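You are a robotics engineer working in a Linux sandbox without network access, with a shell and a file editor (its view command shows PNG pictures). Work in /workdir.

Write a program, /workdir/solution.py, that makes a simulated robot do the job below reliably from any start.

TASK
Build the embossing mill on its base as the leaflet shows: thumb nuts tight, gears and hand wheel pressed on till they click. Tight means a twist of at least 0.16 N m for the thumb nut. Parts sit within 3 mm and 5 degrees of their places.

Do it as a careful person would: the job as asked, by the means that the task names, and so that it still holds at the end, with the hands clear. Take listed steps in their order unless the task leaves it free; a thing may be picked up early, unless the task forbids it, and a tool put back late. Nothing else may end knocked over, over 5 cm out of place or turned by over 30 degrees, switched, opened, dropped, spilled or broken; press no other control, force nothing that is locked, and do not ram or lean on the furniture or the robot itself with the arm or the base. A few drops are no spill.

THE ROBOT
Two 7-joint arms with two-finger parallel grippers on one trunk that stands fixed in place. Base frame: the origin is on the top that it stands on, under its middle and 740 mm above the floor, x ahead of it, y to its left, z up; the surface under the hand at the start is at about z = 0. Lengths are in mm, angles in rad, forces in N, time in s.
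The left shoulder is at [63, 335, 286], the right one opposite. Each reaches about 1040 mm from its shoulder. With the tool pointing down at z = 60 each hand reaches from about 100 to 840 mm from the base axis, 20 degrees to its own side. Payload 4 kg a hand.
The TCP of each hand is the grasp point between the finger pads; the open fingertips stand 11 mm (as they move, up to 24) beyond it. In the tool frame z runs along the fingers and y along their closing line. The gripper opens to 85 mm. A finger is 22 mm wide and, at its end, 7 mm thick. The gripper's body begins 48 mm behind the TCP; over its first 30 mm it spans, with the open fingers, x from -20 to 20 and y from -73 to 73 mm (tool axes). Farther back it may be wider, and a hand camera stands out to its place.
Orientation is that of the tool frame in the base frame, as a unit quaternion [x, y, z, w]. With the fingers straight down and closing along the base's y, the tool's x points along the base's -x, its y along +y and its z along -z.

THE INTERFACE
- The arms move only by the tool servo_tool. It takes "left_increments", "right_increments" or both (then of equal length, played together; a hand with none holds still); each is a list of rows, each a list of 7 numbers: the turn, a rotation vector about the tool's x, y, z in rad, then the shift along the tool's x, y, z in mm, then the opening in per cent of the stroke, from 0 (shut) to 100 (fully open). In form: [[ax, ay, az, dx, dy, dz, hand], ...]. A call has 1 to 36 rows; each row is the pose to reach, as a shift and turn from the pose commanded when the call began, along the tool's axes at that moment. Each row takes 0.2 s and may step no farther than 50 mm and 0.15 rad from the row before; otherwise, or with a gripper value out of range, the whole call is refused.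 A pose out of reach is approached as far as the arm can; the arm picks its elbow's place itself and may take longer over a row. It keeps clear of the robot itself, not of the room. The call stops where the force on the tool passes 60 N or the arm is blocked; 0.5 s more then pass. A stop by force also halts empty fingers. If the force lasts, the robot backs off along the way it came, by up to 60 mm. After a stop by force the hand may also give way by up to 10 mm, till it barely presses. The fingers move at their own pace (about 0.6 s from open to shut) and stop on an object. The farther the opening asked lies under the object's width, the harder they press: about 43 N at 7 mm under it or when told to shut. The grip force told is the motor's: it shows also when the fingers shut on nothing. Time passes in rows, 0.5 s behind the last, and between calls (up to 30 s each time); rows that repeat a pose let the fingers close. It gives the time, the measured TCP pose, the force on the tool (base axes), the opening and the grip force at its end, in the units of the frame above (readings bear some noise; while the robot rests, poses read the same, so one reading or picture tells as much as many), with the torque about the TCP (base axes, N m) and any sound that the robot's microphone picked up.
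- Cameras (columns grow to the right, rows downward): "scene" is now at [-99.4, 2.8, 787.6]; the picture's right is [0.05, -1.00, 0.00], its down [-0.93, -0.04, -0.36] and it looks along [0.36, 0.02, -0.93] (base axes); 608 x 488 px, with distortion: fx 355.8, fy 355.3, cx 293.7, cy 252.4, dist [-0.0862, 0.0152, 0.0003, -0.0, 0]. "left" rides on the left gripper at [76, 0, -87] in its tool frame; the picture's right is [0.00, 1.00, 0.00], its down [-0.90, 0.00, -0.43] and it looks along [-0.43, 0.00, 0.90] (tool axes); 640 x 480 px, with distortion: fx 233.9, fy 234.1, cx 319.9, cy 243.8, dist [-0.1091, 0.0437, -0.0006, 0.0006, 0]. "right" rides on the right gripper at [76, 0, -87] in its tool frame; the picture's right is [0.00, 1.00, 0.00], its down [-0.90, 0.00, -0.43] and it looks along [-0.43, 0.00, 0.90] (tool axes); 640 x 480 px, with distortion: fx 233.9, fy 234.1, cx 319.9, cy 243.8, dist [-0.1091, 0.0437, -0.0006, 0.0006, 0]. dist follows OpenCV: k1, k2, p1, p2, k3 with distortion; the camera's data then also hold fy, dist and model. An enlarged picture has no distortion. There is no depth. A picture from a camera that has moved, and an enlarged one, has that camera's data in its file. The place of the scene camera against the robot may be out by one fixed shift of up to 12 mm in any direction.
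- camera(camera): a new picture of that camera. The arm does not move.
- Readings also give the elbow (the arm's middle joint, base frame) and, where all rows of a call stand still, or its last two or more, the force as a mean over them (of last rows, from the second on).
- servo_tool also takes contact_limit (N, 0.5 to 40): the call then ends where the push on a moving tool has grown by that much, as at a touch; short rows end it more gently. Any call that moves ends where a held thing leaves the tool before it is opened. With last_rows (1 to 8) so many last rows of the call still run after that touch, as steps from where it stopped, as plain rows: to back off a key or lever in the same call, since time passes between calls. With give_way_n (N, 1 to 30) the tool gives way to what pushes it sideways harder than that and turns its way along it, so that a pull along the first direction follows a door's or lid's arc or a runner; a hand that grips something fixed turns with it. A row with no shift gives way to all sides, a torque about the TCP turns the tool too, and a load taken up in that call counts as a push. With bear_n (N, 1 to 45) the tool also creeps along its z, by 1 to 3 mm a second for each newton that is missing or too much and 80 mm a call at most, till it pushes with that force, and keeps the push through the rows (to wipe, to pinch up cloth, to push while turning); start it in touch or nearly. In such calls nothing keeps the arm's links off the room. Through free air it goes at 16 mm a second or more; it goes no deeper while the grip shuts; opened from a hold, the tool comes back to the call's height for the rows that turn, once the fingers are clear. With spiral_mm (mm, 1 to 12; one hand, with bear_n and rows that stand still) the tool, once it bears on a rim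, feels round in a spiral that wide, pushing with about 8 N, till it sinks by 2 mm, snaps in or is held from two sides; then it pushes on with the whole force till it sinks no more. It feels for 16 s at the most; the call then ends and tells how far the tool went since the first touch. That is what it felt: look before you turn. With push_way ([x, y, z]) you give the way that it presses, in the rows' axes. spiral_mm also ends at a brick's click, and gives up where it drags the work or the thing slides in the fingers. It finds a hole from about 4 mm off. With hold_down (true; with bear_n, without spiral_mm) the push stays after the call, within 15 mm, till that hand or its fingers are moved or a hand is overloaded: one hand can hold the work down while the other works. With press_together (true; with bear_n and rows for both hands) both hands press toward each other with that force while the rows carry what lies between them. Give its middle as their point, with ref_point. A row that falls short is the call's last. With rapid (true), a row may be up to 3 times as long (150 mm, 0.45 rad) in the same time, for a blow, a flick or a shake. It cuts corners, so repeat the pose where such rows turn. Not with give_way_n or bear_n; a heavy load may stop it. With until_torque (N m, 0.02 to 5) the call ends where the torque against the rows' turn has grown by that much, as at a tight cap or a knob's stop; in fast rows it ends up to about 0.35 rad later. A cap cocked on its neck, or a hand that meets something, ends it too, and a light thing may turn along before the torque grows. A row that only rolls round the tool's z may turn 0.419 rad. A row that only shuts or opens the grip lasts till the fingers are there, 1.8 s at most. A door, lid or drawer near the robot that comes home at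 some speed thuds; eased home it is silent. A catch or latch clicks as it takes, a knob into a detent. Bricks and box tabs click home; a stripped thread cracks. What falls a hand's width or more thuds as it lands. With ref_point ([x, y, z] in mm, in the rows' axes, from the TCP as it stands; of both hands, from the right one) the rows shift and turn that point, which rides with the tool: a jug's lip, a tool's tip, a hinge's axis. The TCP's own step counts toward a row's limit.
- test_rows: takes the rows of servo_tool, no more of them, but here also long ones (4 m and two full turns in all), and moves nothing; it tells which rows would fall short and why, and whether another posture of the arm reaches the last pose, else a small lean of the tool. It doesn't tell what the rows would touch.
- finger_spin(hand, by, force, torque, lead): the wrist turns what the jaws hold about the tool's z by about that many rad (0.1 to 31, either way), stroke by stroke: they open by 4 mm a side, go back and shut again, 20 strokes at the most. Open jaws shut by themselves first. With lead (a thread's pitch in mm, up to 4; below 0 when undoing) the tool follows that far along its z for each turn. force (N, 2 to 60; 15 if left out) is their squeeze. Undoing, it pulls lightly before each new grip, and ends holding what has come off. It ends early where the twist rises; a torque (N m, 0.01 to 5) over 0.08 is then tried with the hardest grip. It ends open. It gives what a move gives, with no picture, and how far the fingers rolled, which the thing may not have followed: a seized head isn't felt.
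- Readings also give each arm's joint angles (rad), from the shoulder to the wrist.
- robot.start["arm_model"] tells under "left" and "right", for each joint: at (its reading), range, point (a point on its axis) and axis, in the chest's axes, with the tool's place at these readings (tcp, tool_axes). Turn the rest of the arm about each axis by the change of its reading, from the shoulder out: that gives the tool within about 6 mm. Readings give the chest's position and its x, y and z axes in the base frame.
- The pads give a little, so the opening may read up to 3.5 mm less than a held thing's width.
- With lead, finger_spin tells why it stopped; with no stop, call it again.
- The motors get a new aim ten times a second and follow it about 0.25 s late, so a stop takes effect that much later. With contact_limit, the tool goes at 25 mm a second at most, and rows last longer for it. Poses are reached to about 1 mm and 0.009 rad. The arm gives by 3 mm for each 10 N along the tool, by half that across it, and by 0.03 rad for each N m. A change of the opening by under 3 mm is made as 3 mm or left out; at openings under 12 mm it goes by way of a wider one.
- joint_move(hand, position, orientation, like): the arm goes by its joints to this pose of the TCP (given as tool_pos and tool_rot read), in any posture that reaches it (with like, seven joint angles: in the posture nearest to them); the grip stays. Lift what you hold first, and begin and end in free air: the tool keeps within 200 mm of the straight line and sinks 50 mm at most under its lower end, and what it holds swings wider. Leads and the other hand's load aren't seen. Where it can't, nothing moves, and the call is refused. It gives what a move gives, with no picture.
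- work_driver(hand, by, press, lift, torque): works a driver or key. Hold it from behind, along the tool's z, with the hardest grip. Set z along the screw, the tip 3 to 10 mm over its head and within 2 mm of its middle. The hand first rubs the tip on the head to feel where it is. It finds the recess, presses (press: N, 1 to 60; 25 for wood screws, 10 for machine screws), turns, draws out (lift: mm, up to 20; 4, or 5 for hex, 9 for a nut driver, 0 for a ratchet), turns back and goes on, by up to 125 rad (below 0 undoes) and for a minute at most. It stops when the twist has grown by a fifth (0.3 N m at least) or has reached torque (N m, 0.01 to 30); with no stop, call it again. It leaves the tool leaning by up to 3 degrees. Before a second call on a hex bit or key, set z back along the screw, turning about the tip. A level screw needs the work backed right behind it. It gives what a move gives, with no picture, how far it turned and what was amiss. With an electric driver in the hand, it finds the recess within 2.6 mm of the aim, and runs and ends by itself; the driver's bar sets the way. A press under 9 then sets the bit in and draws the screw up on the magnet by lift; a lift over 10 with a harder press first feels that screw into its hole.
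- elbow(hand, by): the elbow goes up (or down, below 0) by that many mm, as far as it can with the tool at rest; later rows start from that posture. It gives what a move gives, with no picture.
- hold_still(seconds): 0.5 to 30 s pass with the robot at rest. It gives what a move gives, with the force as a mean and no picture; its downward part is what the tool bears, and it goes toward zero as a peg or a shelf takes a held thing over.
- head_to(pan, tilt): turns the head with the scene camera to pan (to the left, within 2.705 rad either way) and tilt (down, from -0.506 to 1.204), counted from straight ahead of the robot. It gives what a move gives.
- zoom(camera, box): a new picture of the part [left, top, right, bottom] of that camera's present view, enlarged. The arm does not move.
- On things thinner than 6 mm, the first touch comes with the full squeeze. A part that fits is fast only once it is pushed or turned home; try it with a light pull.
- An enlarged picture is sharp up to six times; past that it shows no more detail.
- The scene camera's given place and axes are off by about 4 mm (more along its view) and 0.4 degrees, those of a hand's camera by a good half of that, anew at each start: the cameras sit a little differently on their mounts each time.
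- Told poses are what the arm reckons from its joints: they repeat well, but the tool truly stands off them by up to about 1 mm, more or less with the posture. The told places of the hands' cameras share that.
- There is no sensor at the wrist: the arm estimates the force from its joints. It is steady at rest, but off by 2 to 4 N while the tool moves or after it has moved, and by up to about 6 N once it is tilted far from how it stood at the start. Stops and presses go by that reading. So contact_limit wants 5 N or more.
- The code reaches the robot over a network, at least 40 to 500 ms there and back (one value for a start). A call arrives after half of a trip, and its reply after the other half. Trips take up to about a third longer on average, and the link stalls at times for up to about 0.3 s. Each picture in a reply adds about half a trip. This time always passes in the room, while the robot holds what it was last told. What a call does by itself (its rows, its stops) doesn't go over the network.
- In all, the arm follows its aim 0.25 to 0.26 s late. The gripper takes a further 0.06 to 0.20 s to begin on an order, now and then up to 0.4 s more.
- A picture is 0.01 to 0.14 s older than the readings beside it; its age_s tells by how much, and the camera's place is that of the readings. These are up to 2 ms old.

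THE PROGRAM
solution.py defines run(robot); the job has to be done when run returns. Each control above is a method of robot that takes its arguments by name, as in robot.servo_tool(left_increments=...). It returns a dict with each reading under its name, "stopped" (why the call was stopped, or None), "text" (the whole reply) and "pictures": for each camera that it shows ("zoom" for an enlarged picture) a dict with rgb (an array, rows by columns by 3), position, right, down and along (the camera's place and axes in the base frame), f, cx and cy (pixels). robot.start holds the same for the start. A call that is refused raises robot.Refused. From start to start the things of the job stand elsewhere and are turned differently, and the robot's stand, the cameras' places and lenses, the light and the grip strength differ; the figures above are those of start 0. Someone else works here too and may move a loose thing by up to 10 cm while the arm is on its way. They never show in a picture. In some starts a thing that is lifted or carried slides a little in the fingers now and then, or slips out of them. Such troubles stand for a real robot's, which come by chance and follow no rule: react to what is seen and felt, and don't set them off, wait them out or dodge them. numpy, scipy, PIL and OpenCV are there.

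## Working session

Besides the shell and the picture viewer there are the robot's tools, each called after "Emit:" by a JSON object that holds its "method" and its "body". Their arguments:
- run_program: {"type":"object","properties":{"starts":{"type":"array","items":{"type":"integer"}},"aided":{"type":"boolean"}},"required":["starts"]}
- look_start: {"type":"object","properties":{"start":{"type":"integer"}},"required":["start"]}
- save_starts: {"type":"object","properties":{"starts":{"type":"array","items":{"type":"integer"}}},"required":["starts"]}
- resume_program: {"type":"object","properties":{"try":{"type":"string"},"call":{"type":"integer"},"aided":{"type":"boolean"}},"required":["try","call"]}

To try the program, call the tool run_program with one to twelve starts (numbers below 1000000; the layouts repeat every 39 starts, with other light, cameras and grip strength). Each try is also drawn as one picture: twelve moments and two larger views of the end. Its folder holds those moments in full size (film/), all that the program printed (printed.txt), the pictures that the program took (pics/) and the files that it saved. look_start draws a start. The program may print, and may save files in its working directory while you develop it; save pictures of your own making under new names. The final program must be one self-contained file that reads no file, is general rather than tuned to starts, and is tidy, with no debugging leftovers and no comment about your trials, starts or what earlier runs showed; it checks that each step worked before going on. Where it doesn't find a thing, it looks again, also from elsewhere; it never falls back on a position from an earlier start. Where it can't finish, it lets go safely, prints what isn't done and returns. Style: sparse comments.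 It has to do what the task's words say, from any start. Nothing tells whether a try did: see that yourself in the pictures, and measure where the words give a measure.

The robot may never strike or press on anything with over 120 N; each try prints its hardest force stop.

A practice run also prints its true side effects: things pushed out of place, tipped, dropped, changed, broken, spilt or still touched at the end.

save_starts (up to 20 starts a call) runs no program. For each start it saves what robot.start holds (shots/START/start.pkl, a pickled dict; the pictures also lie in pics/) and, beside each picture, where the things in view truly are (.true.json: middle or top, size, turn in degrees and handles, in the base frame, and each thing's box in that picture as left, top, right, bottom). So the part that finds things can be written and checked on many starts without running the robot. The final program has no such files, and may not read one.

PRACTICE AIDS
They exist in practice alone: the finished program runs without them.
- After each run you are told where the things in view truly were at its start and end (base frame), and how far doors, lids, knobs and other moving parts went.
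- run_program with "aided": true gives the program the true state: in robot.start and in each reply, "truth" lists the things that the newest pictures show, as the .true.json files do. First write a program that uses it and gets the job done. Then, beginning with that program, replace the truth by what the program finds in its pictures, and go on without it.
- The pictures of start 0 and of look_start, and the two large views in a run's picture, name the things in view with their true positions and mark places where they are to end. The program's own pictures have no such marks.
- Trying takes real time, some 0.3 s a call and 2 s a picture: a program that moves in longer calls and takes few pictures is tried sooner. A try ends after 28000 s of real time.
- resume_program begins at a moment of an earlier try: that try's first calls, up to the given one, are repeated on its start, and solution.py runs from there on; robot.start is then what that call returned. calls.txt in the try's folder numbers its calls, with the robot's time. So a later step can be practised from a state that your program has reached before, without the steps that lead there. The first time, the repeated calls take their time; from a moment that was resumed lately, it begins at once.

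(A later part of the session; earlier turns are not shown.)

```bash
cd /workdir; cat src/40_detect.py src/50_arm.py src/60_world.py
```

```text
# ---------------------------------------------------------------- finding things

# Ranges of lightness, redness and blueness, as logarithms of the ratio to the bench top's own colour.
COLOURS = {
    'bench': ((-0.9, 0.3), (-0.05, 0.05), (-0.04, 0.05)),
    'white': ((0.15, 1.2), (0.07, 0.22), (-0.24, -0.09)),
    'grey': ((-0.25, 0.42), (0.09, 0.22), (-0.16, -0.04)),
    'steel': ((-0.35, 0.65), (0.09, 0.24), (-0.2, -0.04)),
    'black': ((-2.5, -0.2), (0.09, 0.25), (-0.18, -0.02)),
    'green': ((-0.9, 0.5), (-0.55, -0.15), (-0.3, -0.08)),
    'red': ((-1.8, 0.0), (0.75, 1.8), (-0.35, -0.03)),
    'brass': ((-0.9, 0.4), (0.22, 0.5), (-1.3, -0.5)),
    'yellow': ((-0.3, 0.7), (0.2, 0.55), (-1.9, -0.6)),
    'blue': ((-1.2, 0.0), (-0.7, -0.15), (0.22, 0.8)),
    'pink': ((-0.9, 0.3), (0.5, 1.1), (0.03, 0.4)),
}


def shades(rgb):
    log = np.log(rgb + 8)
    return np.stack([log[..., 1], log[..., 0] - log[..., 1], log[..., 2] - log[..., 1]], -1)


def paint(mask, view, corners, value):
    if (carry(inv(view.pose), corners)[:, 2] > 5).any():
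        pixels = np.clip(view.project(corners), -2e4, 2e4)
        cv2.fillConvexPoly(mask, cv2.convexHull(np.round(pixels * 4).astype(np.int32)), value, shift=2)


class Colours:
    """Tells for each pixel of a view how well it goes with each colour."""

    def __init__(self, view, over_bench):
        self.view, self.over_bench, self.masks = view, over_bench, {}
        shade = shades(view.image)
        some = shade[self.free(0) > 0][::7] if self.free(0).sum() > 500 else shade[::5, ::5].reshape(-1, 3)
        blueness = some[:, 2] - some[:, 1]
        shade -= np.median(some[blueness >= min(np.median(blueness), np.percentile(blueness, 85) - 0.05)], 0)
        miss = {}
        for name, ranges in COLOURS.items():
            lo, hi = np.array(ranges, np.float32).T
            off = np.maximum(np.maximum(lo - shade, shade - hi), 0) / np.float32([0.12, 0.035, 0.035])
            miss[name] = norm(off, axis=-1)
        least = np.min(list(miss.values()), 0)
        self.fits = {name: np.exp(-(m - least) ** 2) for name, m in miss.items()}
        self.fits['plate'], self.fits['white'] = self.fits['white'], self.fits['white'] * self.paler(shade)

    def paler(self, shade):
        """How clearly each pixel is paler than the bench round it, which glare can bleach too."""
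        pale = np.clip(128 + 150 * (shade @ np.float32([1, 1, -1])) * self.free(0), 0, 255)
        zoom = 0.15 * norm(self.view.ground(self.view.size / 2, 0) - self.view.eye) / self.view.f
        small = cv2.resize(np.uint8(pale), tuple(np.clip(self.view.size * zoom, 4, 300).astype(int)), interpolation=cv2.INTER_AREA)
        around = cv2.resize(cv2.medianBlur(small, 15), tuple(self.view.size))
        return np.where(self.free(0) > 0, np.clip((pale - around) / 12, 0, 1), 1)

    def free(self, height):
        """The pixels through which a thing of this height on the bench could be seen."""
        level = int(np.ceil(height / 20)) * 20
        if level not in self.masks:
            pixels = np.stack(np.meshgrid(*[spaced(4, n - 5, 5) for n in self.view.size]), -1)
            points = self.view.ground(pixels.reshape(-1, 2), level)
            seen = self.over_bench(points)
            seen[seen] = self.view.shows(points[seen])
            self.masks[level] = cv2.resize(np.float32(seen.reshape(pixels.shape[:2])), tuple(self.view.size), interpolation=cv2.INTER_NEAREST)
        return self.masks[level]

    def layers(self, kind, free):
        return cv2.merge([self.fits[kind.colour], free, free * (1 - self.fits[kind.trim])])

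    def stencil(self, shape, pose, zoom, corner, size):
        """Weights over the painted faces, the bare ends and the band round the outline, in a window of the shrunken view."""
        window = self.view.window(zoom, corner)
        faces, whole = np.zeros((2, size, size), np.uint8)
        for solid in sorted(shape.solids, key=lambda s: carry(pose, s.mid)[2]):
            corners = carry(pose, solid.corners())
            paint(whole, window, corners, 1)
            paint(faces, window, corners, int(solid.painted))
            if solid.painted:
                on_side = solid.axis is not None and abs(pose[2, solid.axis]) < 0.7
                paint(faces, window, corners[(corners[:, 2] > corners[:, 2].max() - 3) | on_side], 4)
        band = cv2.dilate(whole, np.ones((7, 7), np.uint8)) - whole
        return [np.float32(m / max(m.sum(), 1)) for m in (faces, whole * (faces == 0), band)]

    def matches(self, kind, rest, near, reach):
        """Poses in which the part, lying in this rest, would explain the patches of its colour; the best first."""
        view, shape = self.view, kind.shape
        middle, free = carry(rest, shape.mid), self.free(kind.height(rest))
        zoom = min(1.0, norm(near - view.eye) / view.f / np.clip(shape.radius / 30, 1.0, 2.5))
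        layers = cv2.resize(self.layers(kind, free), None, fx=zoom, fy=zoom, interpolation=cv2.INTER_AREA)
        rows, columns = np.nonzero(cv2.blur(layers[..., 0] * layers[..., 1], (5, 5)) > 0.8)
        spots = view.ground((np.c_[columns, rows] + 0.5) / zoom - 0.5, middle[2])
        spots = spots[norm(spots[:, :2] - near[:2], axis=1) < reach]
        cell, yaws, found = max(50.0, shape.radius), spaced(0, kind.span, max(0.1, 8 / shape.radius)), []
        while len(spots):
            spot = spots[norm(spots - spots[0], axis=1) < cell].mean(0)
            spots = spots[1:][norm(spots[1:] - spot, axis=1) > cell]
            scale = zoom * view.f / ((spot - view.eye) @ view.pose[:3, 2])
            half, play = int(1.3 * shape.radius * scale) + 6, int(cell * scale)
            corner = np.round((view.project(spot) + 0.5) * zoom - 0.5).astype(int) - half
            hit, seen, wrong = cv2.split(cv2.warpAffine(layers, np.c_[np.eye(2), play - corner], (2 * (half + play) + 1,) * 2))
            hit = hit * seen + (0.2 + 0.5 * hit) * (1 - seen)
            scores = []
            for yaw in yaws:
                faces, ends, band = self.stencil(shape, shift(spot * (1, 1, 0)) @ turn(Z * yaw) @ rest, zoom, corner, 2 * half + 1)
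                score = cv2.matchTemplate(hit, faces - band, cv2.TM_CCORR)
                scores.append(score - 0.3 * cv2.matchTemplate(wrong, ends, cv2.TM_CCORR) if ends.any() else score)
            best, which = np.max(scores, 0), np.argmax(scores, 0)
            while best.max() > 0.25:
                row, column = np.unravel_index(best.argmax(), best.shape)
                place = view.ground(view.project(spot) + (np.array([column, row]) - play) / zoom, middle[2])
                found.append((best[row, column], place, yaws[which[row, column]]))
                cv2.circle(best, (int(column), int(row)), int(max(20, 0.6 * shape.radius) * scale), 0, -1)
        distinct = []
        for score, place, yaw in sorted(found, key=lambda f: -f[0]):
            if all(norm(place - other) > max(20, 0.6 * shape.radius) for _, other, _ in distinct):
                distinct.append((score, place, yaw))
        return [(score, shift(place * (1, 1, 0)) @ turn(Z * yaw) @ rest) for score, place, yaw in distinct]

    def score(self, kind, pose):
        """How well the colour fills the outline and stops at it, and the share of the part that is in sight."""
        view, shape = self.view, kind.shape
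        spot, free = carry(pose, shape.mid), self.free(kind.height(pose))
        zoom = min(1.0, norm(spot - view.eye) / view.f / 1.2)
        half = int(1.3 * shape.radius * zoom * view.f / max((spot - view.eye) @ view.pose[:3, 2], 60)) + 6
        corner = np.round((view.project(spot) + 0.5) * zoom - 0.5).astype(int) - half
        faces, ends, band = self.stencil(shape, pose, zoom, corner, 2 * half + 1)
        M = np.c_[zoom * np.eye(2), (zoom - 1) / 2 - corner]
        hit, seen, wrong = cv2.split(cv2.warpAffine(self.layers(kind, free), M, faces.shape))
        share = (seen * faces).sum()
        inside, outside = (hit * seen * faces).sum() / max(share, 0.01), (hit * (0.6 + 0.4 * seen) * band).sum()
        return inside - outside - 0.3 * (wrong * ends).sum(), share


# ---------------------------------------------------------------- the robot's build

def fingertip(gap):
    """How far the fingers reach past the TCP at this opening."""
    return np.sqrt(57.5 ** 2 - (gap / 2 - 5.5) ** 2) - 33


@functools.lru_cache(None)
def hand_shape(gap):
    g, tip = gap / 2, fingertip(gap)
    finger = [(11, (g, g + 7.5), (tip - 38, tip)), (7.5, (g, g + 13.5), (tip - 40, tip - 7)), (14, (g, g + 33), (tip - 60, tip - 40)),
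              (19.5, (min(g, 7 + g / 3), g + 13), (-80, tip - 43)), (14, (g, g / 2 + 53), (-66, tip - 56)), (14, (0, 69), (-98, -56 - g / 4))]
    boxes = finger + [(x, (-b, -a), z) for x, (a, b), z in finger]
    boxes += [(20, 42, (-95, -48)), (30, 38, (-95, -79)), ((-58, -30), 20, (-122, -79)), ((62, 102), 16, (-120, -89)),
              ((30, 90), 12, (-122, -104)), ((30, 86), 46, (-172, -141))]
    return Shape([Solid(*box, edged=False) for box in boxes] + [rod(39, (-150, -95), edged=False), rod(47, (-175, -141), edged=False)])


COLUMN = Shape([rod(48, (0, 240), edged=False), rod(66, (230, 335), edged=False), Solid((-72, 0), 44, (0, 90), edged=False)])


def mast(pan):
    T = turn(Z * pan)
    return [(block(47, 47, (0, 100), 2), T), (block((-75, 82), 28, (92, 118)), T), (block((-200, -50), 70, (650, 850)), T),
            strut(carry(T, (-10, 0, 100)), carry(T, (-138, 0, 660)), 32)]


def zyz(R):
    """Both sets of angles about z, y and z that make up each rotation."""
    a = np.c_[np.arctan2(R[:, 1, 2], R[:, 0, 2]), np.arccos(np.clip(R[:, 2, 2], -1, 1)), np.arctan2(R[:, 2, 1], -R[:, 2, 0])]
    return a, a * (1, -1, 1) + (pi, 0, pi)


class Chain:
    """An arm's kinematics; joint angles come in rows."""

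    def __init__(self, model, chest):
        self.at, (self.lo, self.hi) = np.array(model['at']), np.array(model['range']).T
        self.point, axis = carry(chest, model['point']), unit(np.array(model['axis'])) @ chest[:3, :3].T
        self.axis, self.cross = axis, np.array([np.cross(np.eye(3), a) for a in axis])
        self.tool = chest @ frame(Rotation.from_matrix(np.array(model['tool_axes']).T).as_matrix(), model['tcp'])
        upright, P, A = (a[0] for a in self.fk(np.zeros(7)))
        self.upright, self.sign = upright[:3, :3], np.sign(A.sum(1))
        self.shoulder = np.r_[P[0, :2], P[1, 2]]
        self.upper, self.fore, self.hand = P[3, 2] - P[1, 2], P[5, 2] - P[3, 2], upright[2, 3] - P[5, 2]

    def fk(self, q):
        q = np.atleast_2d(q) - self.at
        steps = np.eye(3) + np.sin(q)[..., None, None] * self.cross + (1 - np.cos(q))[..., None, None] * (self.cross @ self.cross)
        R, t, P, A = np.eye(3), 0, np.empty((len(q), 7, 3)), np.empty((len(q), 7, 3))
        for i in range(7):
            P[:, i], A[:, i] = R @ self.point[i] + t, R @ self.axis[i]
            R = R @ steps[:, i]
            t = P[:, i] - R @ self.point[i]
        T = np.tile(np.eye(4), (len(q), 1, 1))
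        T[:, :3, :3], T[:, :3, 3] = R, t
        return T @ self.tool, P, A

    def reach(self, q, goal, steps=2):
        """The nearest joint angles for the goal, which is how the arm itself follows a row, and the miss that is left."""
        for k in range(steps + 1):
            T, P, A = self.fk(q)
            R = goal[:3, :3] @ T[:, :3, :3].transpose(0, 2, 1)
            miss = np.hstack([(goal[:3, 3] - T[:, :3, 3]) / 300, (R[:, [2, 0, 1], [1, 2, 0]] - R[:, [1, 2, 0], [2, 0, 1]]) / 2])
            if k == steps:
                return q, 300 * norm(miss, axis=1)
            arms, i, j = (T[:, None, :3, 3] - P) / 300, [1, 2, 0], [2, 0, 1]
            J = np.concatenate([A[..., i] * arms[..., j] - A[..., j] * arms[..., i], A], 2)
            step = (J @ np.linalg.solve(J.transpose(0, 2, 1) @ J + 1e-4 * np.eye(6), miss[..., None]))[..., 0]
            q = q + step * np.minimum(1, 0.5 / (np.abs(step).max(1, keepdims=True) + 1e-9))

    def follow(self, q, poses):
        """Joint angles along the poses, for each of the first postures; nan from where the arm cannot follow."""
        track = [np.atleast_2d(q)]
        alive = np.ones(len(track[0]), bool)
        for pose in poses:
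            q = np.full_like(track[0], np.nan)
            if alive.any():
                ahead, miss = self.reach(track[-1][alive], pose)
                good = (miss < 1.5) & self.within(ahead) & (np.abs(ahead - track[-1][alive]).max(1) < 0.6)
                alive[alive] = good
                q[alive] = ahead[good]
            track.append(q)
        return np.stack(track, 1)

    def within(self, q):
        return ((q > self.lo + 0.05) & (q < self.hi - 0.05)).all(-1) & (q[..., 3] > 0.3)

    def postures(self, goal):
        """Joint angles for the goal with the elbow up or swung aside."""
        wrist = goal[:3, 3] - self.hand * goal[:3, 2] - self.shoulder
        bend = (wrist @ wrist - self.upper ** 2 - self.fore ** 2) / (2 * self.upper * self.fore)
        if not np.cos(self.hi[3]) < bend < 0.97:
            return np.zeros((0, 7))
        bend = np.arccos(bend)
        lean = np.arctan2(norm(wrist[:2]), wrist[2]) - np.arctan2(self.fore * np.sin(bend), self.upper + self.fore * np.cos(bend))
        swings = np.array([0, 0.2, -0.2, 0.45, -0.45, 0.75, -0.75, 1.1, -1.1])
        upper = Rotation.from_rotvec(np.outer(swings, unit(wrist))) * Rotation.from_euler('ZY', [np.arctan2(wrist[1], wrist[0]), lean])
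        fore = (upper * Rotation.from_rotvec(Y * bend)).inv().as_matrix() @ goal[:3, :3] @ self.upright.T
        q = np.vstack([np.c_[a, np.full(len(a), bend), b] for a in zyz(upper.as_matrix()) for b in zyz(fore)]) * self.sign
        q = (q + pi) % (2 * pi) - pi
        q, miss = self.reach(q[(np.abs(q[:, 2]) < 2.2) & (np.abs(q[:, 4]) < 2.2)], goal)
        return q[(miss < 1) & self.within(q)]

    def clearance(self, q, obstacles):
        """The room that is left round the links, up to 60 mm, for joint angles of any shape."""
        T, P, _ = self.fk(np.nan_to_num(q.reshape(-1, 7)))
        joints = np.stack([P[:, 1], P[:, 3], P[:, 5], P[:, 6]], 1)
        along = np.r_[np.linspace(0.4, 1, 5), np.linspace(1.15, 2, 7), np.linspace(2.3, 2.9, 3)]
        link, part = np.minimum(along.astype(int), 2), (along - np.minimum(along.astype(int), 2))[:, None]
        points = joints[:, link] * (1 - part) + joints[:, link + 1] * part
        room = np.minimum(distances(points, obstacles, 110), points[..., 2]).min(1) - 50
        own = norm(points[:, 7:] - np.clip(points[:, 7:], self.shoulder * (1, 1, 0), self.shoulder), axis=2).min(1) - 105
        return np.where(np.isnan(q[..., 0]), -1, np.minimum(room, own).reshape(q.shape[:-1]))

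    def swing(self, q):
        """How far the elbow is swung from its highest place."""
        P = self.fk(q)[1]
        along = P[:, 5] - P[:, 1]
        return np.arccos(np.clip((unit(np.cross(along, P[:, 3] - P[:, 1])) * unit(np.cross(along, Z))).sum(1), -1, 1))

    def awkward(self, q):
        return self.swing(q) + np.maximum(np.abs(q) - (2.5, 1.8, 1.5, 2.35, 1.3, 1.85, 2.3), 0) @ (1, 1, 0.5, 2, 1, 2, 1)

    def column(self):
        return COLUMN, shift(self.shoulder * (1, 1, 0))

    def links(self, q):
        P = self.fk(q)[1][0]
        return [strut(P[1], P[3] + 45 * unit(P[3] - P[1]), 58), strut(P[3], P[5] + 40 * unit(P[5] - P[3]), 52), strut(P[5], P[6], 47)]


def line(start, *ends, step=48.0):
    """Poses along straight moves from start through the ends, as rows may take them."""
    poses = []
    for end in ends:
        n = max(apart(start, end) / step, angle(start, end) / 0.14)
        n = int(np.ceil(n - 1e-4))
        poses += [between(start, end, k / n) for k in range(1, n + 1)]
        start = end
    return poses


def upright(yaw, tilt=0.0):
    """The tool pointing down, its fingers swung by tilt to the camera's side."""
    return turn(Z * yaw) @ turn(Y * (pi + tilt))


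# ---------------------------------------------------------------- what stands where

class Thing:
    def __init__(self, kind, pose, eye=None):
        self.kind, self.pose, self.eye = kind, pose, eye
        self.seat, self.score = None, 0.0

    @property
    def body(self):
        return self.kind.shape, self.pose

    @property
    def middle(self):
        return carry(self.pose, self.kind.shape.mid)

    @property
    def points(self):
        return carry(self.pose, self.kind.shape.skin)

    def overlap(self, bodies):
        return -distances(np.vstack([self.points, self.middle]), bodies, 1).min()

    def in_line_with(self, other):
        """The share of this thing's picture that the other one covers, in front of it or behind."""
        beyond = self.eye + 2 * (self.points[::5] - self.eye)
        return other.kind.shape.hides(carry(inv(other.pose), beyond), carry(inv(other.pose), self.eye), 0).mean()


def lying(views, kind, pose, spread, others=()):
    """The pose of a thing on the bench, moved onto its edges."""
    reaches = [r for r in (6, 4, 2.5) if r <= spread] + [2, 1.5, 1, 0.7]
    return fit_pose(views, kind.shape, pose, [spread, spread, 0.6, 0.003, 0.003, 0.15], reaches, others=others)


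class World:
    def __init__(self, pan):
        self.mast, self.room, self.furniture, self.things = mast(pan), [], [], []
        self.mill, self.bench = np.eye(4), np.array([[-300, -800], [900, 800]])

    def over_bench(self, points, margin=0.0):
        local = carry(inv(self.mill), points)[..., :2]
        return ((local > self.bench[0] + margin) & (local < self.bench[1] - margin)).all(-1)

    @property
    def loose(self):
        return [t for t in self.things if t.seat is None]

    @property
    def built(self):
        return [(BASE.shape, self.mill)] + [t.body for t in self.things if t.seat is not None]

    def spots(self, step, margin):
        return carry(self.mill, [(x, y, 10) for x in spaced(*self.bench[:, 0] + (margin, -margin), step)
                                 for y in spaced(*self.bench[:, 1] + (margin, -margin), step)])

    def known(self, kind):
        return [t for t in self.loose if t.kind is kind]

    def forget(self, thing):
        self.things = [t for t in self.things if t is not thing]

    def wanted(self, kind):
        return sum(len(seats) for k, seats in STEPS if k is kind) - sum(t.kind is kind and t.seat is not None for t in self.things)

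    def obstacles(self, but=None):
        return self.room + self.mast + self.furniture + [(BASE.shape, self.mill)] + [t.body for t in self.things if t is not but]

    def find_base(self, view):
        colours = Colours(view, self.over_bench)
        found = []
        for _, pose in colours.matches(BASE, np.eye(4), 300 * X, 500)[:4]:
            pose = fit_pose([view], BASE.shape, pose, [8, 8, 8, 0.005, 0.005, 0.1], [8, 6, 4, 3, 2])
            found.append((colours.score(BASE, pose)[0] + edge_score(view, BASE.shape, pose)[0], pose))
        score, pose = max(found, key=lambda f: f[0], default=(0, None))
        if score < 0.8:
            raise Trouble('the base is not to be seen')
        return pose

    def face_triangle(self, views):
        patch = (TRIANGLE + TRIANGLE.mean(0)) / 2
        redness = [max(shades(v.sample(v.project(carry(self.mill @ T, patch))[None]))[..., 1].mean() for v in views) for T in HALF_TURN]
        self.mill = self.mill @ HALF_TURN[int(np.argmax(redness))]

    def find_room(self, view):
        """The bench's edges, the walls behind it and beside the gears, and the leaflet that leans behind the mill."""
        self.bench = np.array([[-500, -900], [700, 900]])
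        colours = Colours(view, self.over_bench)
        blue = cv2.erode(np.uint8((colours.fits['bench'] * colours.free(0)) > 0.8), np.ones((3, 3), np.uint8))
        _, labels, stats, _ = cv2.connectedComponentsWithStats(blue)
        rows, columns = np.nonzero(np.isin(labels, 1 + np.flatnonzero(stats[1:, 4] > 0.15 * stats[1:, 4].max())))
        spots = carry(inv(self.mill), view.ground(np.c_[columns, rows], self.mill[2, 3]))[:, :2]
        self.set_room(np.percentile(spots, [0.15, 99.85], axis=0) + [[-5], [5]])
        rim = np.array([(0, y, 0) for y in spaced(-205, 205, 10)] + [(0, y, z) for y in (-210, 210) for z in spaced(5, 125, 6)])
        out = np.where(rim[:, 2:] == 0, -Z, np.sign(rim[:, 1:2]) * Y)
        known = colours.free(0)
        bare = colours.fits['bench'] * known + 0.5 * (1 - known)

        def contrast(T):
            pixels = np.float32(view.project(carry(T, [rim + 6 * out, rim - 6 * out])))
            return np.subtract(*cv2.remap(bare, pixels, None, cv2.INTER_LINEAR).mean(1))

        places = [self.mill @ shift(x, y, 0) @ turn(Y * pi / 6) for x in range(200, 320, 4) for y in range(-160, 161, 4)]
        self.furniture = [(LEAFLET, max(places, key=contrast))]

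    def set_room(self, bench):
        self.bench = (front, right), (back, left) = bench
        walls = [((back, back + 500), 2000, 2000), (2000, (right - 500, right), 2000)]
        next_bench = [((200, back), (left + 40, 2000), (0, 290)), ((front, back), (left + 20, 2000), (0, 60))]
        self.room = [(block(*bounds), self.mill) for bounds in walls + next_bench]

    def candidates(self, view, near, reach, fallen):
        colours, found = Colours(view, functools.partial(self.over_bench, margin=8)), []
        fixed = self.furniture + self.mast[:1] + self.built
        for kind in (k for k, _ in STEPS if self.wanted(k)):
            rests = kind.rests if kind in fallen else kind.rests[:1]
            guesses = sorted((m for rest in rests for m in colours.matches(kind, rest, near, reach)), key=lambda m: -m[0])
            guesses = [pose @ T for _, pose in guesses[:(self.wanted(kind) + 2) * len(rests)] for T in kind.lookalikes]
            guesses += [t.pose for t in self.loose if t.kind is kind]
            for pose in guesses:
                if norm((carry(pose, kind.shape.mid) - near)[:2]) > reach or np.less(colours.score(kind, pose), (0.15, 0.3)).any():
                    continue
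                thing = Thing(kind, lying([view], kind, pose, 4), view.eye)
                (colour, share), (edges, _) = colours.score(kind, thing.pose), edge_score(view, *thing.body)
                thing.score = (colour + edges) * min(1, 0.4 + 0.7 * share)
                if colour > 0.3 and edges > 0.3 and thing.overlap(fixed) < 4.4:
                    found.append(thing)
        stale = [t for t in self.loose if norm((t.middle - near)[:2]) < reach - 10 and colours.score(t.kind, t.pose)[1] > 0.7]
        return found, stale

    def update(self, views, near, reach, fallen=()):
        """Takes in the loose things that the views show within reach of a place."""
        results = [self.candidates(view, near, reach, fallen) for view in views]
        seen = []
        for thing in sorted((t for found, _ in results for t in found), key=lambda t: -t.score):
            room = sum(t.kind is thing.kind for t in seen) < self.wanted(thing.kind)
            if room and thing.score > (1.15 if thing.kind.rest_of(thing.pose) else 0.85) and thing.overlap([t.body for t in seen]) < 3 and all(thing.in_line_with(t) < 0.6 for t in seen):
                seen.append(thing)
        stale = [t for _, gone in results for t in gone]
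        keep = [t for t in self.things if t.seat is not None or (t not in stale and t.overlap([s.body for s in seen]) < 3)]
        self.things = keep + seen
        return seen
```

```bash
cd /workdir; cat src/70_motion.py src/80_plan.py
```

```text
# ---------------------------------------------------------------- moving and looking

LINK_ROOM, TRAVEL_ROOM = 12.0, 15.0


class Slipped(Trouble):
    """The held part has left the fingers."""


class Link:
    """The robot and its newest readings."""

    def __init__(self, robot):
        self.robot, self.readings = robot, dict(robot.start)

    def __call__(self, control, **arguments):
        try:
            reply = getattr(self.robot, control)(**{k: np.asarray(v).tolist() for k, v in arguments.items()})
        except self.robot.Refused as refusal:
            raise Trouble(f'{control} was refused: {refusal}')
        self.readings.update(reply)
        return reply


class Camera:
    def __init__(self, link, name):
        picture = link.readings['pictures'][name]
        self.link, self.name, self.mount, self.correction = link, name, camera_frame(picture), np.eye(4)
        self.matrix = np.array([[picture['f'], 0, picture['cx']], [0, picture['fy'], picture['cy']], [0, 0, 1]])
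        self.dist, self.size = np.array(picture['dist']), np.array(picture['rgb'].shape[1::-1])

    def view(self, points=None, blockers=(), carrier=np.eye(4)):
        """An enlarged picture that takes in the points as far as it can, or the whole field."""
        lo, hi = np.zeros(2), self.size
        if points is not None:
            local = carry(inv(carrier @ self.mount), points)
            local[:, 2] = np.maximum(local[:, 2], 0.55 * norm(local[:, :2], axis=1))
            pixels = cv2.projectPoints(local, 0 * Z, 0 * Z, self.matrix, self.dist)[0][:, 0]
            lo, hi = np.clip([pixels.min(0), pixels.max(0)], 0, self.size)
            extent = self.size * np.clip(((hi - lo) / self.size).max(), 1 / 6, 1)
            lo = np.clip((lo + hi - extent) / 2, 0, self.size - extent)
            hi = lo + extent
        picture = self.link('zoom', camera=self.name, box=np.r_[lo, hi].astype(int))['pictures']['zoom']
        return View(picture, self.correction, blockers)


def round_about(centre, radius):
    angles = spaced(0, 2 * pi, 0.5)
    return centre + radius * np.c_[np.cos(angles), np.sin(angles), 0 * angles]


def raised(pose, level):
    return shift(0, 0, max(0.0, level - pose[2, 3])) @ pose


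def sweep_room(points, poses, obstacles, limit):
    """The least distance from the obstacles and from the bench top, for points that ride along the poses."""
    cloud = np.vstack([carry(T, points) for T in poses])
    return distances(cloud, obstacles, limit).min(), cloud[:, 2].min()


class Arm:
    def __init__(self, link, side, world):
        start = link.readings
        self.link, self.side, self.world, self.other = link, side, world, None
        self.chain = Chain(start['arm_model'][side], frame(np.array(start['chest axes']).T, start['chest position']))
        self.camera = Camera(link, side)
        self.camera.mount = inv(self.tool) @ self.camera.mount
        self.opening, self.load, self.held, self.parked = 85.0, None, None, False

    def read(self, what):
        return np.array(self.link.readings[f'{self.side}_{what}'])

    @property
    def tool(self):
        return frame(Rotation.from_quat(self.read('tool_rot')).as_matrix(), self.read('tool_pos'))

    @property
    def q(self):
        return self.read('joint angles')

    @property
    def gap(self):
        return float(np.clip(self.read('finger_gap'), 0, 85))

    def bodies(self):
        return [self.chain.column(), *self.chain.links(self.q), (hand_shape(round(self.gap)), self.tool)]

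    def obstacles(self, but=None, whole=True):
        """What this arm has to keep off; unless whole, the other arm is taken to be out of the way."""
        return self.world.obstacles(but or self.load) + (self.other.bodies() if whole else [self.other.chain.column()])

    def look(self, points, mill=True):
        blockers = self.bodies() + self.other.bodies() + self.world.mast + self.world.furniture + self.world.built * mill
        return self.camera.view(points, blockers, self.tool)

    def viewpoint(self, target, turned, distance):
        pose = shift(target) @ turned
        return pose @ shift(-self.camera.mount[:3, 3] - distance * unit(Z - 0.25 * X))

    def play(self, poses, opening=None, settle=0, **options):
        """Runs through the poses; tells whether the last was reached. Only with options may the arm stop early."""
        self.opening, self.parked = self.opening if opening is None else min(opening, 85.0), False
        poses = list(poses) or [self.tool]
        poses += poses[-1:] * settle
        for first in range(0, len(poses), 36):
            steps = [inv(self.tool) @ T for T in poses[first:first + 36]]
            rows = [np.r_[rotvec(T), T[:3, 3], max(self.opening, 0) / 0.85] for T in steps]
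            reply = self.link('servo_tool', **{f'{self.side}_increments': rows}, **options)
            self.check_load()
            if reply['stopped']:
                break
        reached = apart(self.tool, poses[-1]) < 4 and angle(self.tool, poses[-1]) < 0.04
        if not reached and not options and (reply['stopped'] or not self.straight(poses[-1], settle=1, contact_limit=20)):
            raise Trouble(f'the {self.side} arm fell short: {reply["stopped"]}')
        return reached and not reply['stopped']

    def check_load(self):
        if self.load is not None:
            self.load.pose = self.tool @ self.held
            if self.gap < self.opening + 1.5:
                raise Slipped(f'the {self.load.kind.name} left the fingers')

    def straight(self, *ends, step=45.0, **options):
        return self.play(line(self.tool, *ends, step=step), **options)

    def grip(self, opening):
        self.play([], opening, contact_limit=40)

    def room(self, poses, gap):
        return min(sweep_room(hand_shape(round(gap)).skin[::3], poses, self.obstacles(whole=False) + [self.chain.column()], 25))

    def press(self, way, force, opening=None, **options):
        """Pushes along the way with the force; tells how far the tool got."""
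        start = self.tool
        self.play([start] * 3, opening, bear_n=force, push_way=way @ start[:3, :3], **options)
        return (self.tool - start)[:3, 3] @ way

    def tool_path(self, *postures):
        """Rows that follow the tool as the joints go evenly through the postures."""
        q = np.vstack([np.linspace(a, b, 25) for a, b in zip(postures, postures[1:])])
        T = self.chain.fk(q)[0]
        rows = np.r_[0, np.cumsum(np.maximum(apart(T[:-1], T[1:]) / 44, angle(T[:-1], T[1:]) / 0.13) + 1e-6)]
        at = np.linspace(0, rows[-1], int(rows[-1]) + 2)
        return list(self.chain.fk(np.stack([np.interp(at, rows, joint) for joint in q.T], 1))[0][1:-1])

    def options(self, first, then, obstacles):
        """Postures at the first pose from which the arm can go straight on through the others, and what each costs."""
        q = self.chain.postures(first)
        if not len(q):
            return q, np.zeros(0)
        track = self.chain.follow(q, line(first, *then, step=60))
        room = self.chain.clearance(track, obstacles).min(1)
        free = room > LINK_ROOM
        return q[free], self.chain.awkward(track[free, -1]) + np.maximum(45 - room[free], 0) / 40

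    def ways(self, goal, then, body, obstacles):
        """Ways up, over and down that keep the hand free: the direct ones, then ones with a detour."""
        chain, solid, rng, levels = self.chain, obstacles + [self.chain.column()], np.random.default_rng(0), []
        for level in (0, 150, 200, 250, 320, 420):
            start, end = raised(self.tool, level), raised(goal, level)
            if 0 < level < min(self.tool[2, 3], goal[2, 3]) or min(sweep_room(body, [start, end], solid, 20)) < TRAVEL_ROOM:
                continue
            q = chain.follow(self.q, line(self.tool, start))[0, -1]
            postures, costs = self.options(end, [goal, *then], obstacles)
            if len(postures) and not np.isnan(q).any():
                order = np.argsort(costs + 0.3 * np.abs(postures - q).max(1))[:4]
                levels.append((start, q, end, postures[order]))
                for posture in postures[order]:
                    yield start, [q, posture], end
        for (start, q, end, postures), _ in zip(itertools.cycle(levels), range(120)):
            posture = postures[rng.integers(len(postures))]
            detour = (q + posture) / 2 + rng.normal((0, -0.2, 0, -0.3, 0, 0.2, 0), (0.5, 0.25, 0.5, 0.25, 0.6, 0.5, 0.6))
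            yield start, [q, np.clip(detour, chain.lo + 0.3, chain.hi - 0.3), posture], end

    def route(self, goal, then, gap):
        """Rows to the goal that keep the hand and the links free and leave the moves after it open."""
        chain, obstacles, found = self.chain, self.obstacles(), []
        if self.room([shift(0, 0, h) @ goal for h in range(0, 120, 30)], gap) < 1:
            raise Trouble(f'the {self.side} hand has no room')
        body = np.vstack([hand_shape(round(g)).skin[::5] for g in {self.gap, gap}])
        if self.load is not None:
            body = np.vstack([body, carry(self.held, self.load.kind.shape.skin[::3])])
        least = np.clip(chain.clearance(self.q, obstacles) - 2, -0.5, LINK_ROOM)
        for start, postures, end in self.ways(goal, then, body, obstacles):
            over = line(start, *self.tool_path(*postures), end)
            if min(sweep_room(body, over + [end], obstacles + [chain.column()], 20)) < TRAVEL_ROOM:
                continue
            poses = line(self.tool, start) + over + line(end, goal)
            track = chain.follow(self.q, poses + line(goal, *then, step=60))[0]
            if chain.clearance(track, obstacles).min() > least:
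                found.append((chain.awkward(track[-1:])[0] + len(poses) / 40, poses))
                if chain.awkward(track[-1:]) < chain.awkward(postures[-1][None]) + 0.6 or len(found) > 5:
                    break
        if not found:
            raise Trouble(f'the {self.side} arm has no free way')
        return min(found, key=lambda f: f[0])[1]

    def travel(self, goal, then=(), opening=None):
        self.play(self.route(goal, then, opening or self.gap), opening, settle=2)

    def park(self):
        """Stands the arm up, above the other one's work and out of the head's view."""
        inward = -np.sign(self.chain.shoulder[1])
        for bearing, lean in itertools.product((0.0, 0.5 * inward, -0.5 * inward), (-0.1, 0.1)):
            if not self.parked:
                q = np.r_[bearing * self.chain.sign[0], lean, 0, 0.9, 0, 1.2, np.clip(self.q[6], -2.2, 2.2)]
                goal = self.chain.fk(q)[0][0]
                if len(self.options(goal, [], self.obstacles())[0]):
                    self.travel(goal)
                    self.parked = True


# ---------------------------------------------------------------- choosing a grasp

TILTS = np.radians([0, 10, -10, 20, -20, 29, -29, 37, -37, 45, -45, 53, -53])
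SLIDES, BITES = np.array([0, 3, -3, 6, -6, 9, -9, 15, -15, 22, -22, 30, -30.0]), np.array([19, 14, 10, 6, 2.5])
LOOK_HEIGHT, HOVER, RELEASE_SPARE = 85.0, 9.0, 7.0
Grasp = collections.namedtuple('Grasp', 'cost pose width centred')
Plan = collections.namedtuple('Plan', 'cost arm thing grasp opening seat twin release')


def grasps(kind, pose):
    """Tool poses, in the part's own frame, that take it from above as it lies; the soundest first."""
    found, back, centre = [], inv(pose), carry(pose, kind.shape.mid)
    floor = max(0.0, carry(pose, kind.shape.corners)[:, 2].min()) + 1.5
    for pinch in kind.pinches:
        axis, points = pose[:3, :3] @ pinch.axis, carry(pose, pinch.points)
        if abs(axis[2]) > 0.35:
            continue
        middle, full = points.mean(0), None
        for tilt, y in itertools.product(TILTS, (axis, -axis)):
            z = unit(y * y[2] - Z)
            R = np.c_[np.cross(y, z), y, z] @ turn(Y * tilt)[:3, :3]
            u, _, w = ((points - middle) @ R).T
            under = np.abs(u - SLIDES[:, None]) < 10.6
            first = np.where(under, w, 1e3).min(1)
            lowest = middle[2] + SLIDES * R[2, 0] - 11 * abs(R[2, 0]) - (pinch.width / 2 + 14) * abs(R[2, 1]) - floor
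            depth = np.minimum(first[:, None] + BITES, lowest[:, None] / -R[2, 2])
            held = under[:, None] & (w < depth[..., None])
            count = held.sum(-1)
            full = full or count[0, 2]
            mean_u, mean_w = (held @ v / np.maximum(count, 1) for v in (u, w))
            lever = (middle + mean_u[..., None] * R[:, 0] + mean_w[..., None] * R[:, 2] - centre) @ np.cross(y, z)
            cost = abs(tilt) + np.abs(lever) / 12 + np.abs(mean_u - SLIDES[:, None]) / 20
            cost += np.maximum(8 - (depth - mean_w), 0) / 8 + 1.5 * np.maximum(1 - count / max(full, 1), 0)
            cost[(count < 0.3 * max(full, 1)) | (depth - mean_w < 1.8) | (np.diff(depth, prepend=np.inf) == 0)] = np.inf
            for i, j in np.argwhere(cost < min(cost.min() + 2.5 - 3 * min(abs(tilt), 0.7), 9)):
                tool = frame(R, middle + SLIDES[i] * R[:, 0] + (depth[i, j] - fingertip(pinch.width)) * R[:, 2])
                found.append(Grasp(cost[i, j], back @ tool, pinch.width, tilt == 0 and i == 0))
    return sorted(found, key=lambda g: g.cost)


class Planner:
    """Weighs ways for one arm to bring one thing to one of several places."""

    def __init__(self, arm, thing):
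        self.arm, self.thing, self.kind, self.known = arm, thing, thing.kind, {}
        self.obstacles = arm.obstacles(but=thing, whole=False)
        self.solid = self.obstacles + [arm.chain.column()]

    def remembered(self, function, pose, grain, *more):
        key = function.__name__, np.round(pose[:3] / (0.02, 0.02, 0.02, grain) + 0.013).astype(int).tobytes(), *more
            self.known[key] = function(pose, *more)

    def strain(self, pose, way):
        """The least cost of a posture that brings the tool down to the pose, the last stretch along the way."""
        before = shift(way) @ pose
        costs = self.arm.options(raised(before, 200), [before, pose], self.obstacles)[1]
        return costs.min(initial=np.inf)

    def room(self, poses, gap, more=()):
        room, lowest = sweep_room(hand_shape(round(gap)).skin, poses, self.solid + list(more), 8)
        return room if lowest > 0.5 else -1

    def pick(self, grasp):
        """The cost of taking the thing so, and the opening to come with."""
        tool = self.thing.pose @ grasp.pose
        cost = self.remembered(self.strain, tool, 25, (0, 0, LOOK_HEIGHT))
        if cost == np.inf:
            return cost, None
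        best = np.inf, None
        for spare in (16, 8):
            gap = min(grasp.width + spare, 85)
            room = self.room([tool], gap)
            if room > 1.5 and self.room([tool], gap, [self.thing.body]) > 1.5:
                room = min(room, self.room([shift(0, 0, h) @ tool for h in (10, 22, 36, 55, 80, 110, 150)], gap))
                if room > 1.5:
                    best = min(best, (cost + 0.2 * max(6 - room, 0) + (16 - spare) / 20, gap), key=lambda b: b[0])
                if room >= 6:
                    break
        return best

    def place(self, tool, width, axis, entry, drop):
        """The cost of leaving the thing with this pose of the tool, and how far short of it the fingers have to let go."""
        axis, gap = np.array(axis), width + RELEASE_SPARE
        strain = self.remembered(self.strain, tool, 25, tuple(np.round(axis * (entry + HOVER)))) if tool[2, 2] < 0.05 else np.inf
        if strain == np.inf or self.room([shift(axis * drop) @ tool], gap) < 1:
            return np.inf, None
        release = 0.0
        while (room := self.room([shift(axis * release) @ tool], gap)) < 1:
            release = min(drop, release + max(1.2 - room, 0.7))
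        way = [shift(axis * h) @ tool for h in np.r_[np.arange(release + 8, entry, 16), entry + HOVER]]
        if self.room(way + [shift(0, 0, h) @ way[-1] for h in (25, 60, 110)], gap) < 1:
            return np.inf, None
        return strain + 0.06 * release + 0.1 * max(3 - room, 0), release

    def placing(self, grasp, seats, twins, entry, drop):
        """The cheapest (cost, seat, twin, release) for a grasp."""
        best = np.inf, None, None, None
        for seat, twin in itertools.product(seats, twins):
            tool = seat @ twin @ grasp.pose
            cost, release = self.remembered(self.place, tool, 0.7, grasp.width, tuple(np.round(seat[:3, 2], 3)), entry, drop)
            cost += 0.3 * abs(tool[2, 1]) + 0.03 * angle(tool, self.thing.pose @ grasp.pose)
            if cost < best[0]:
                best = cost, seat, twin, release
        return best

    def plan(self, seats, twins, entry, drop, bound=np.inf, centred=False):
        best, now = None, self.arm.tool
        ups = np.array([(seat @ twin)[2, :3] for seat in seats for twin in twins])
        for grasp in grasps(self.kind, self.thing.pose):
            if grasp.cost >= bound:
                break
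            if not ((ups @ grasp.pose[:3, 2] < 0.05) & (np.abs(ups @ grasp.pose[:3, 1]) < 0.75)).any():
                continue
            tool = self.thing.pose @ grasp.pose
            cost = grasp.cost + 0.1 * angle(now, tool) * (not self.arm.parked)
            if cost >= bound or (centred and not grasp.centred) or self.remembered(self.strain, tool, 25, (0, 0, LOOK_HEIGHT)) == np.inf:
                continue
            there, *where = self.placing(grasp, seats, twins, entry, drop)
            if cost + there < bound:
                here, opening = self.pick(grasp)
                if cost + there + here < bound:
                    best = Plan(cost + there + here, self.arm, self.thing, grasp, opening, *where)
                    bound = min(best.cost, grasp.cost + 1.0)
        return best
```

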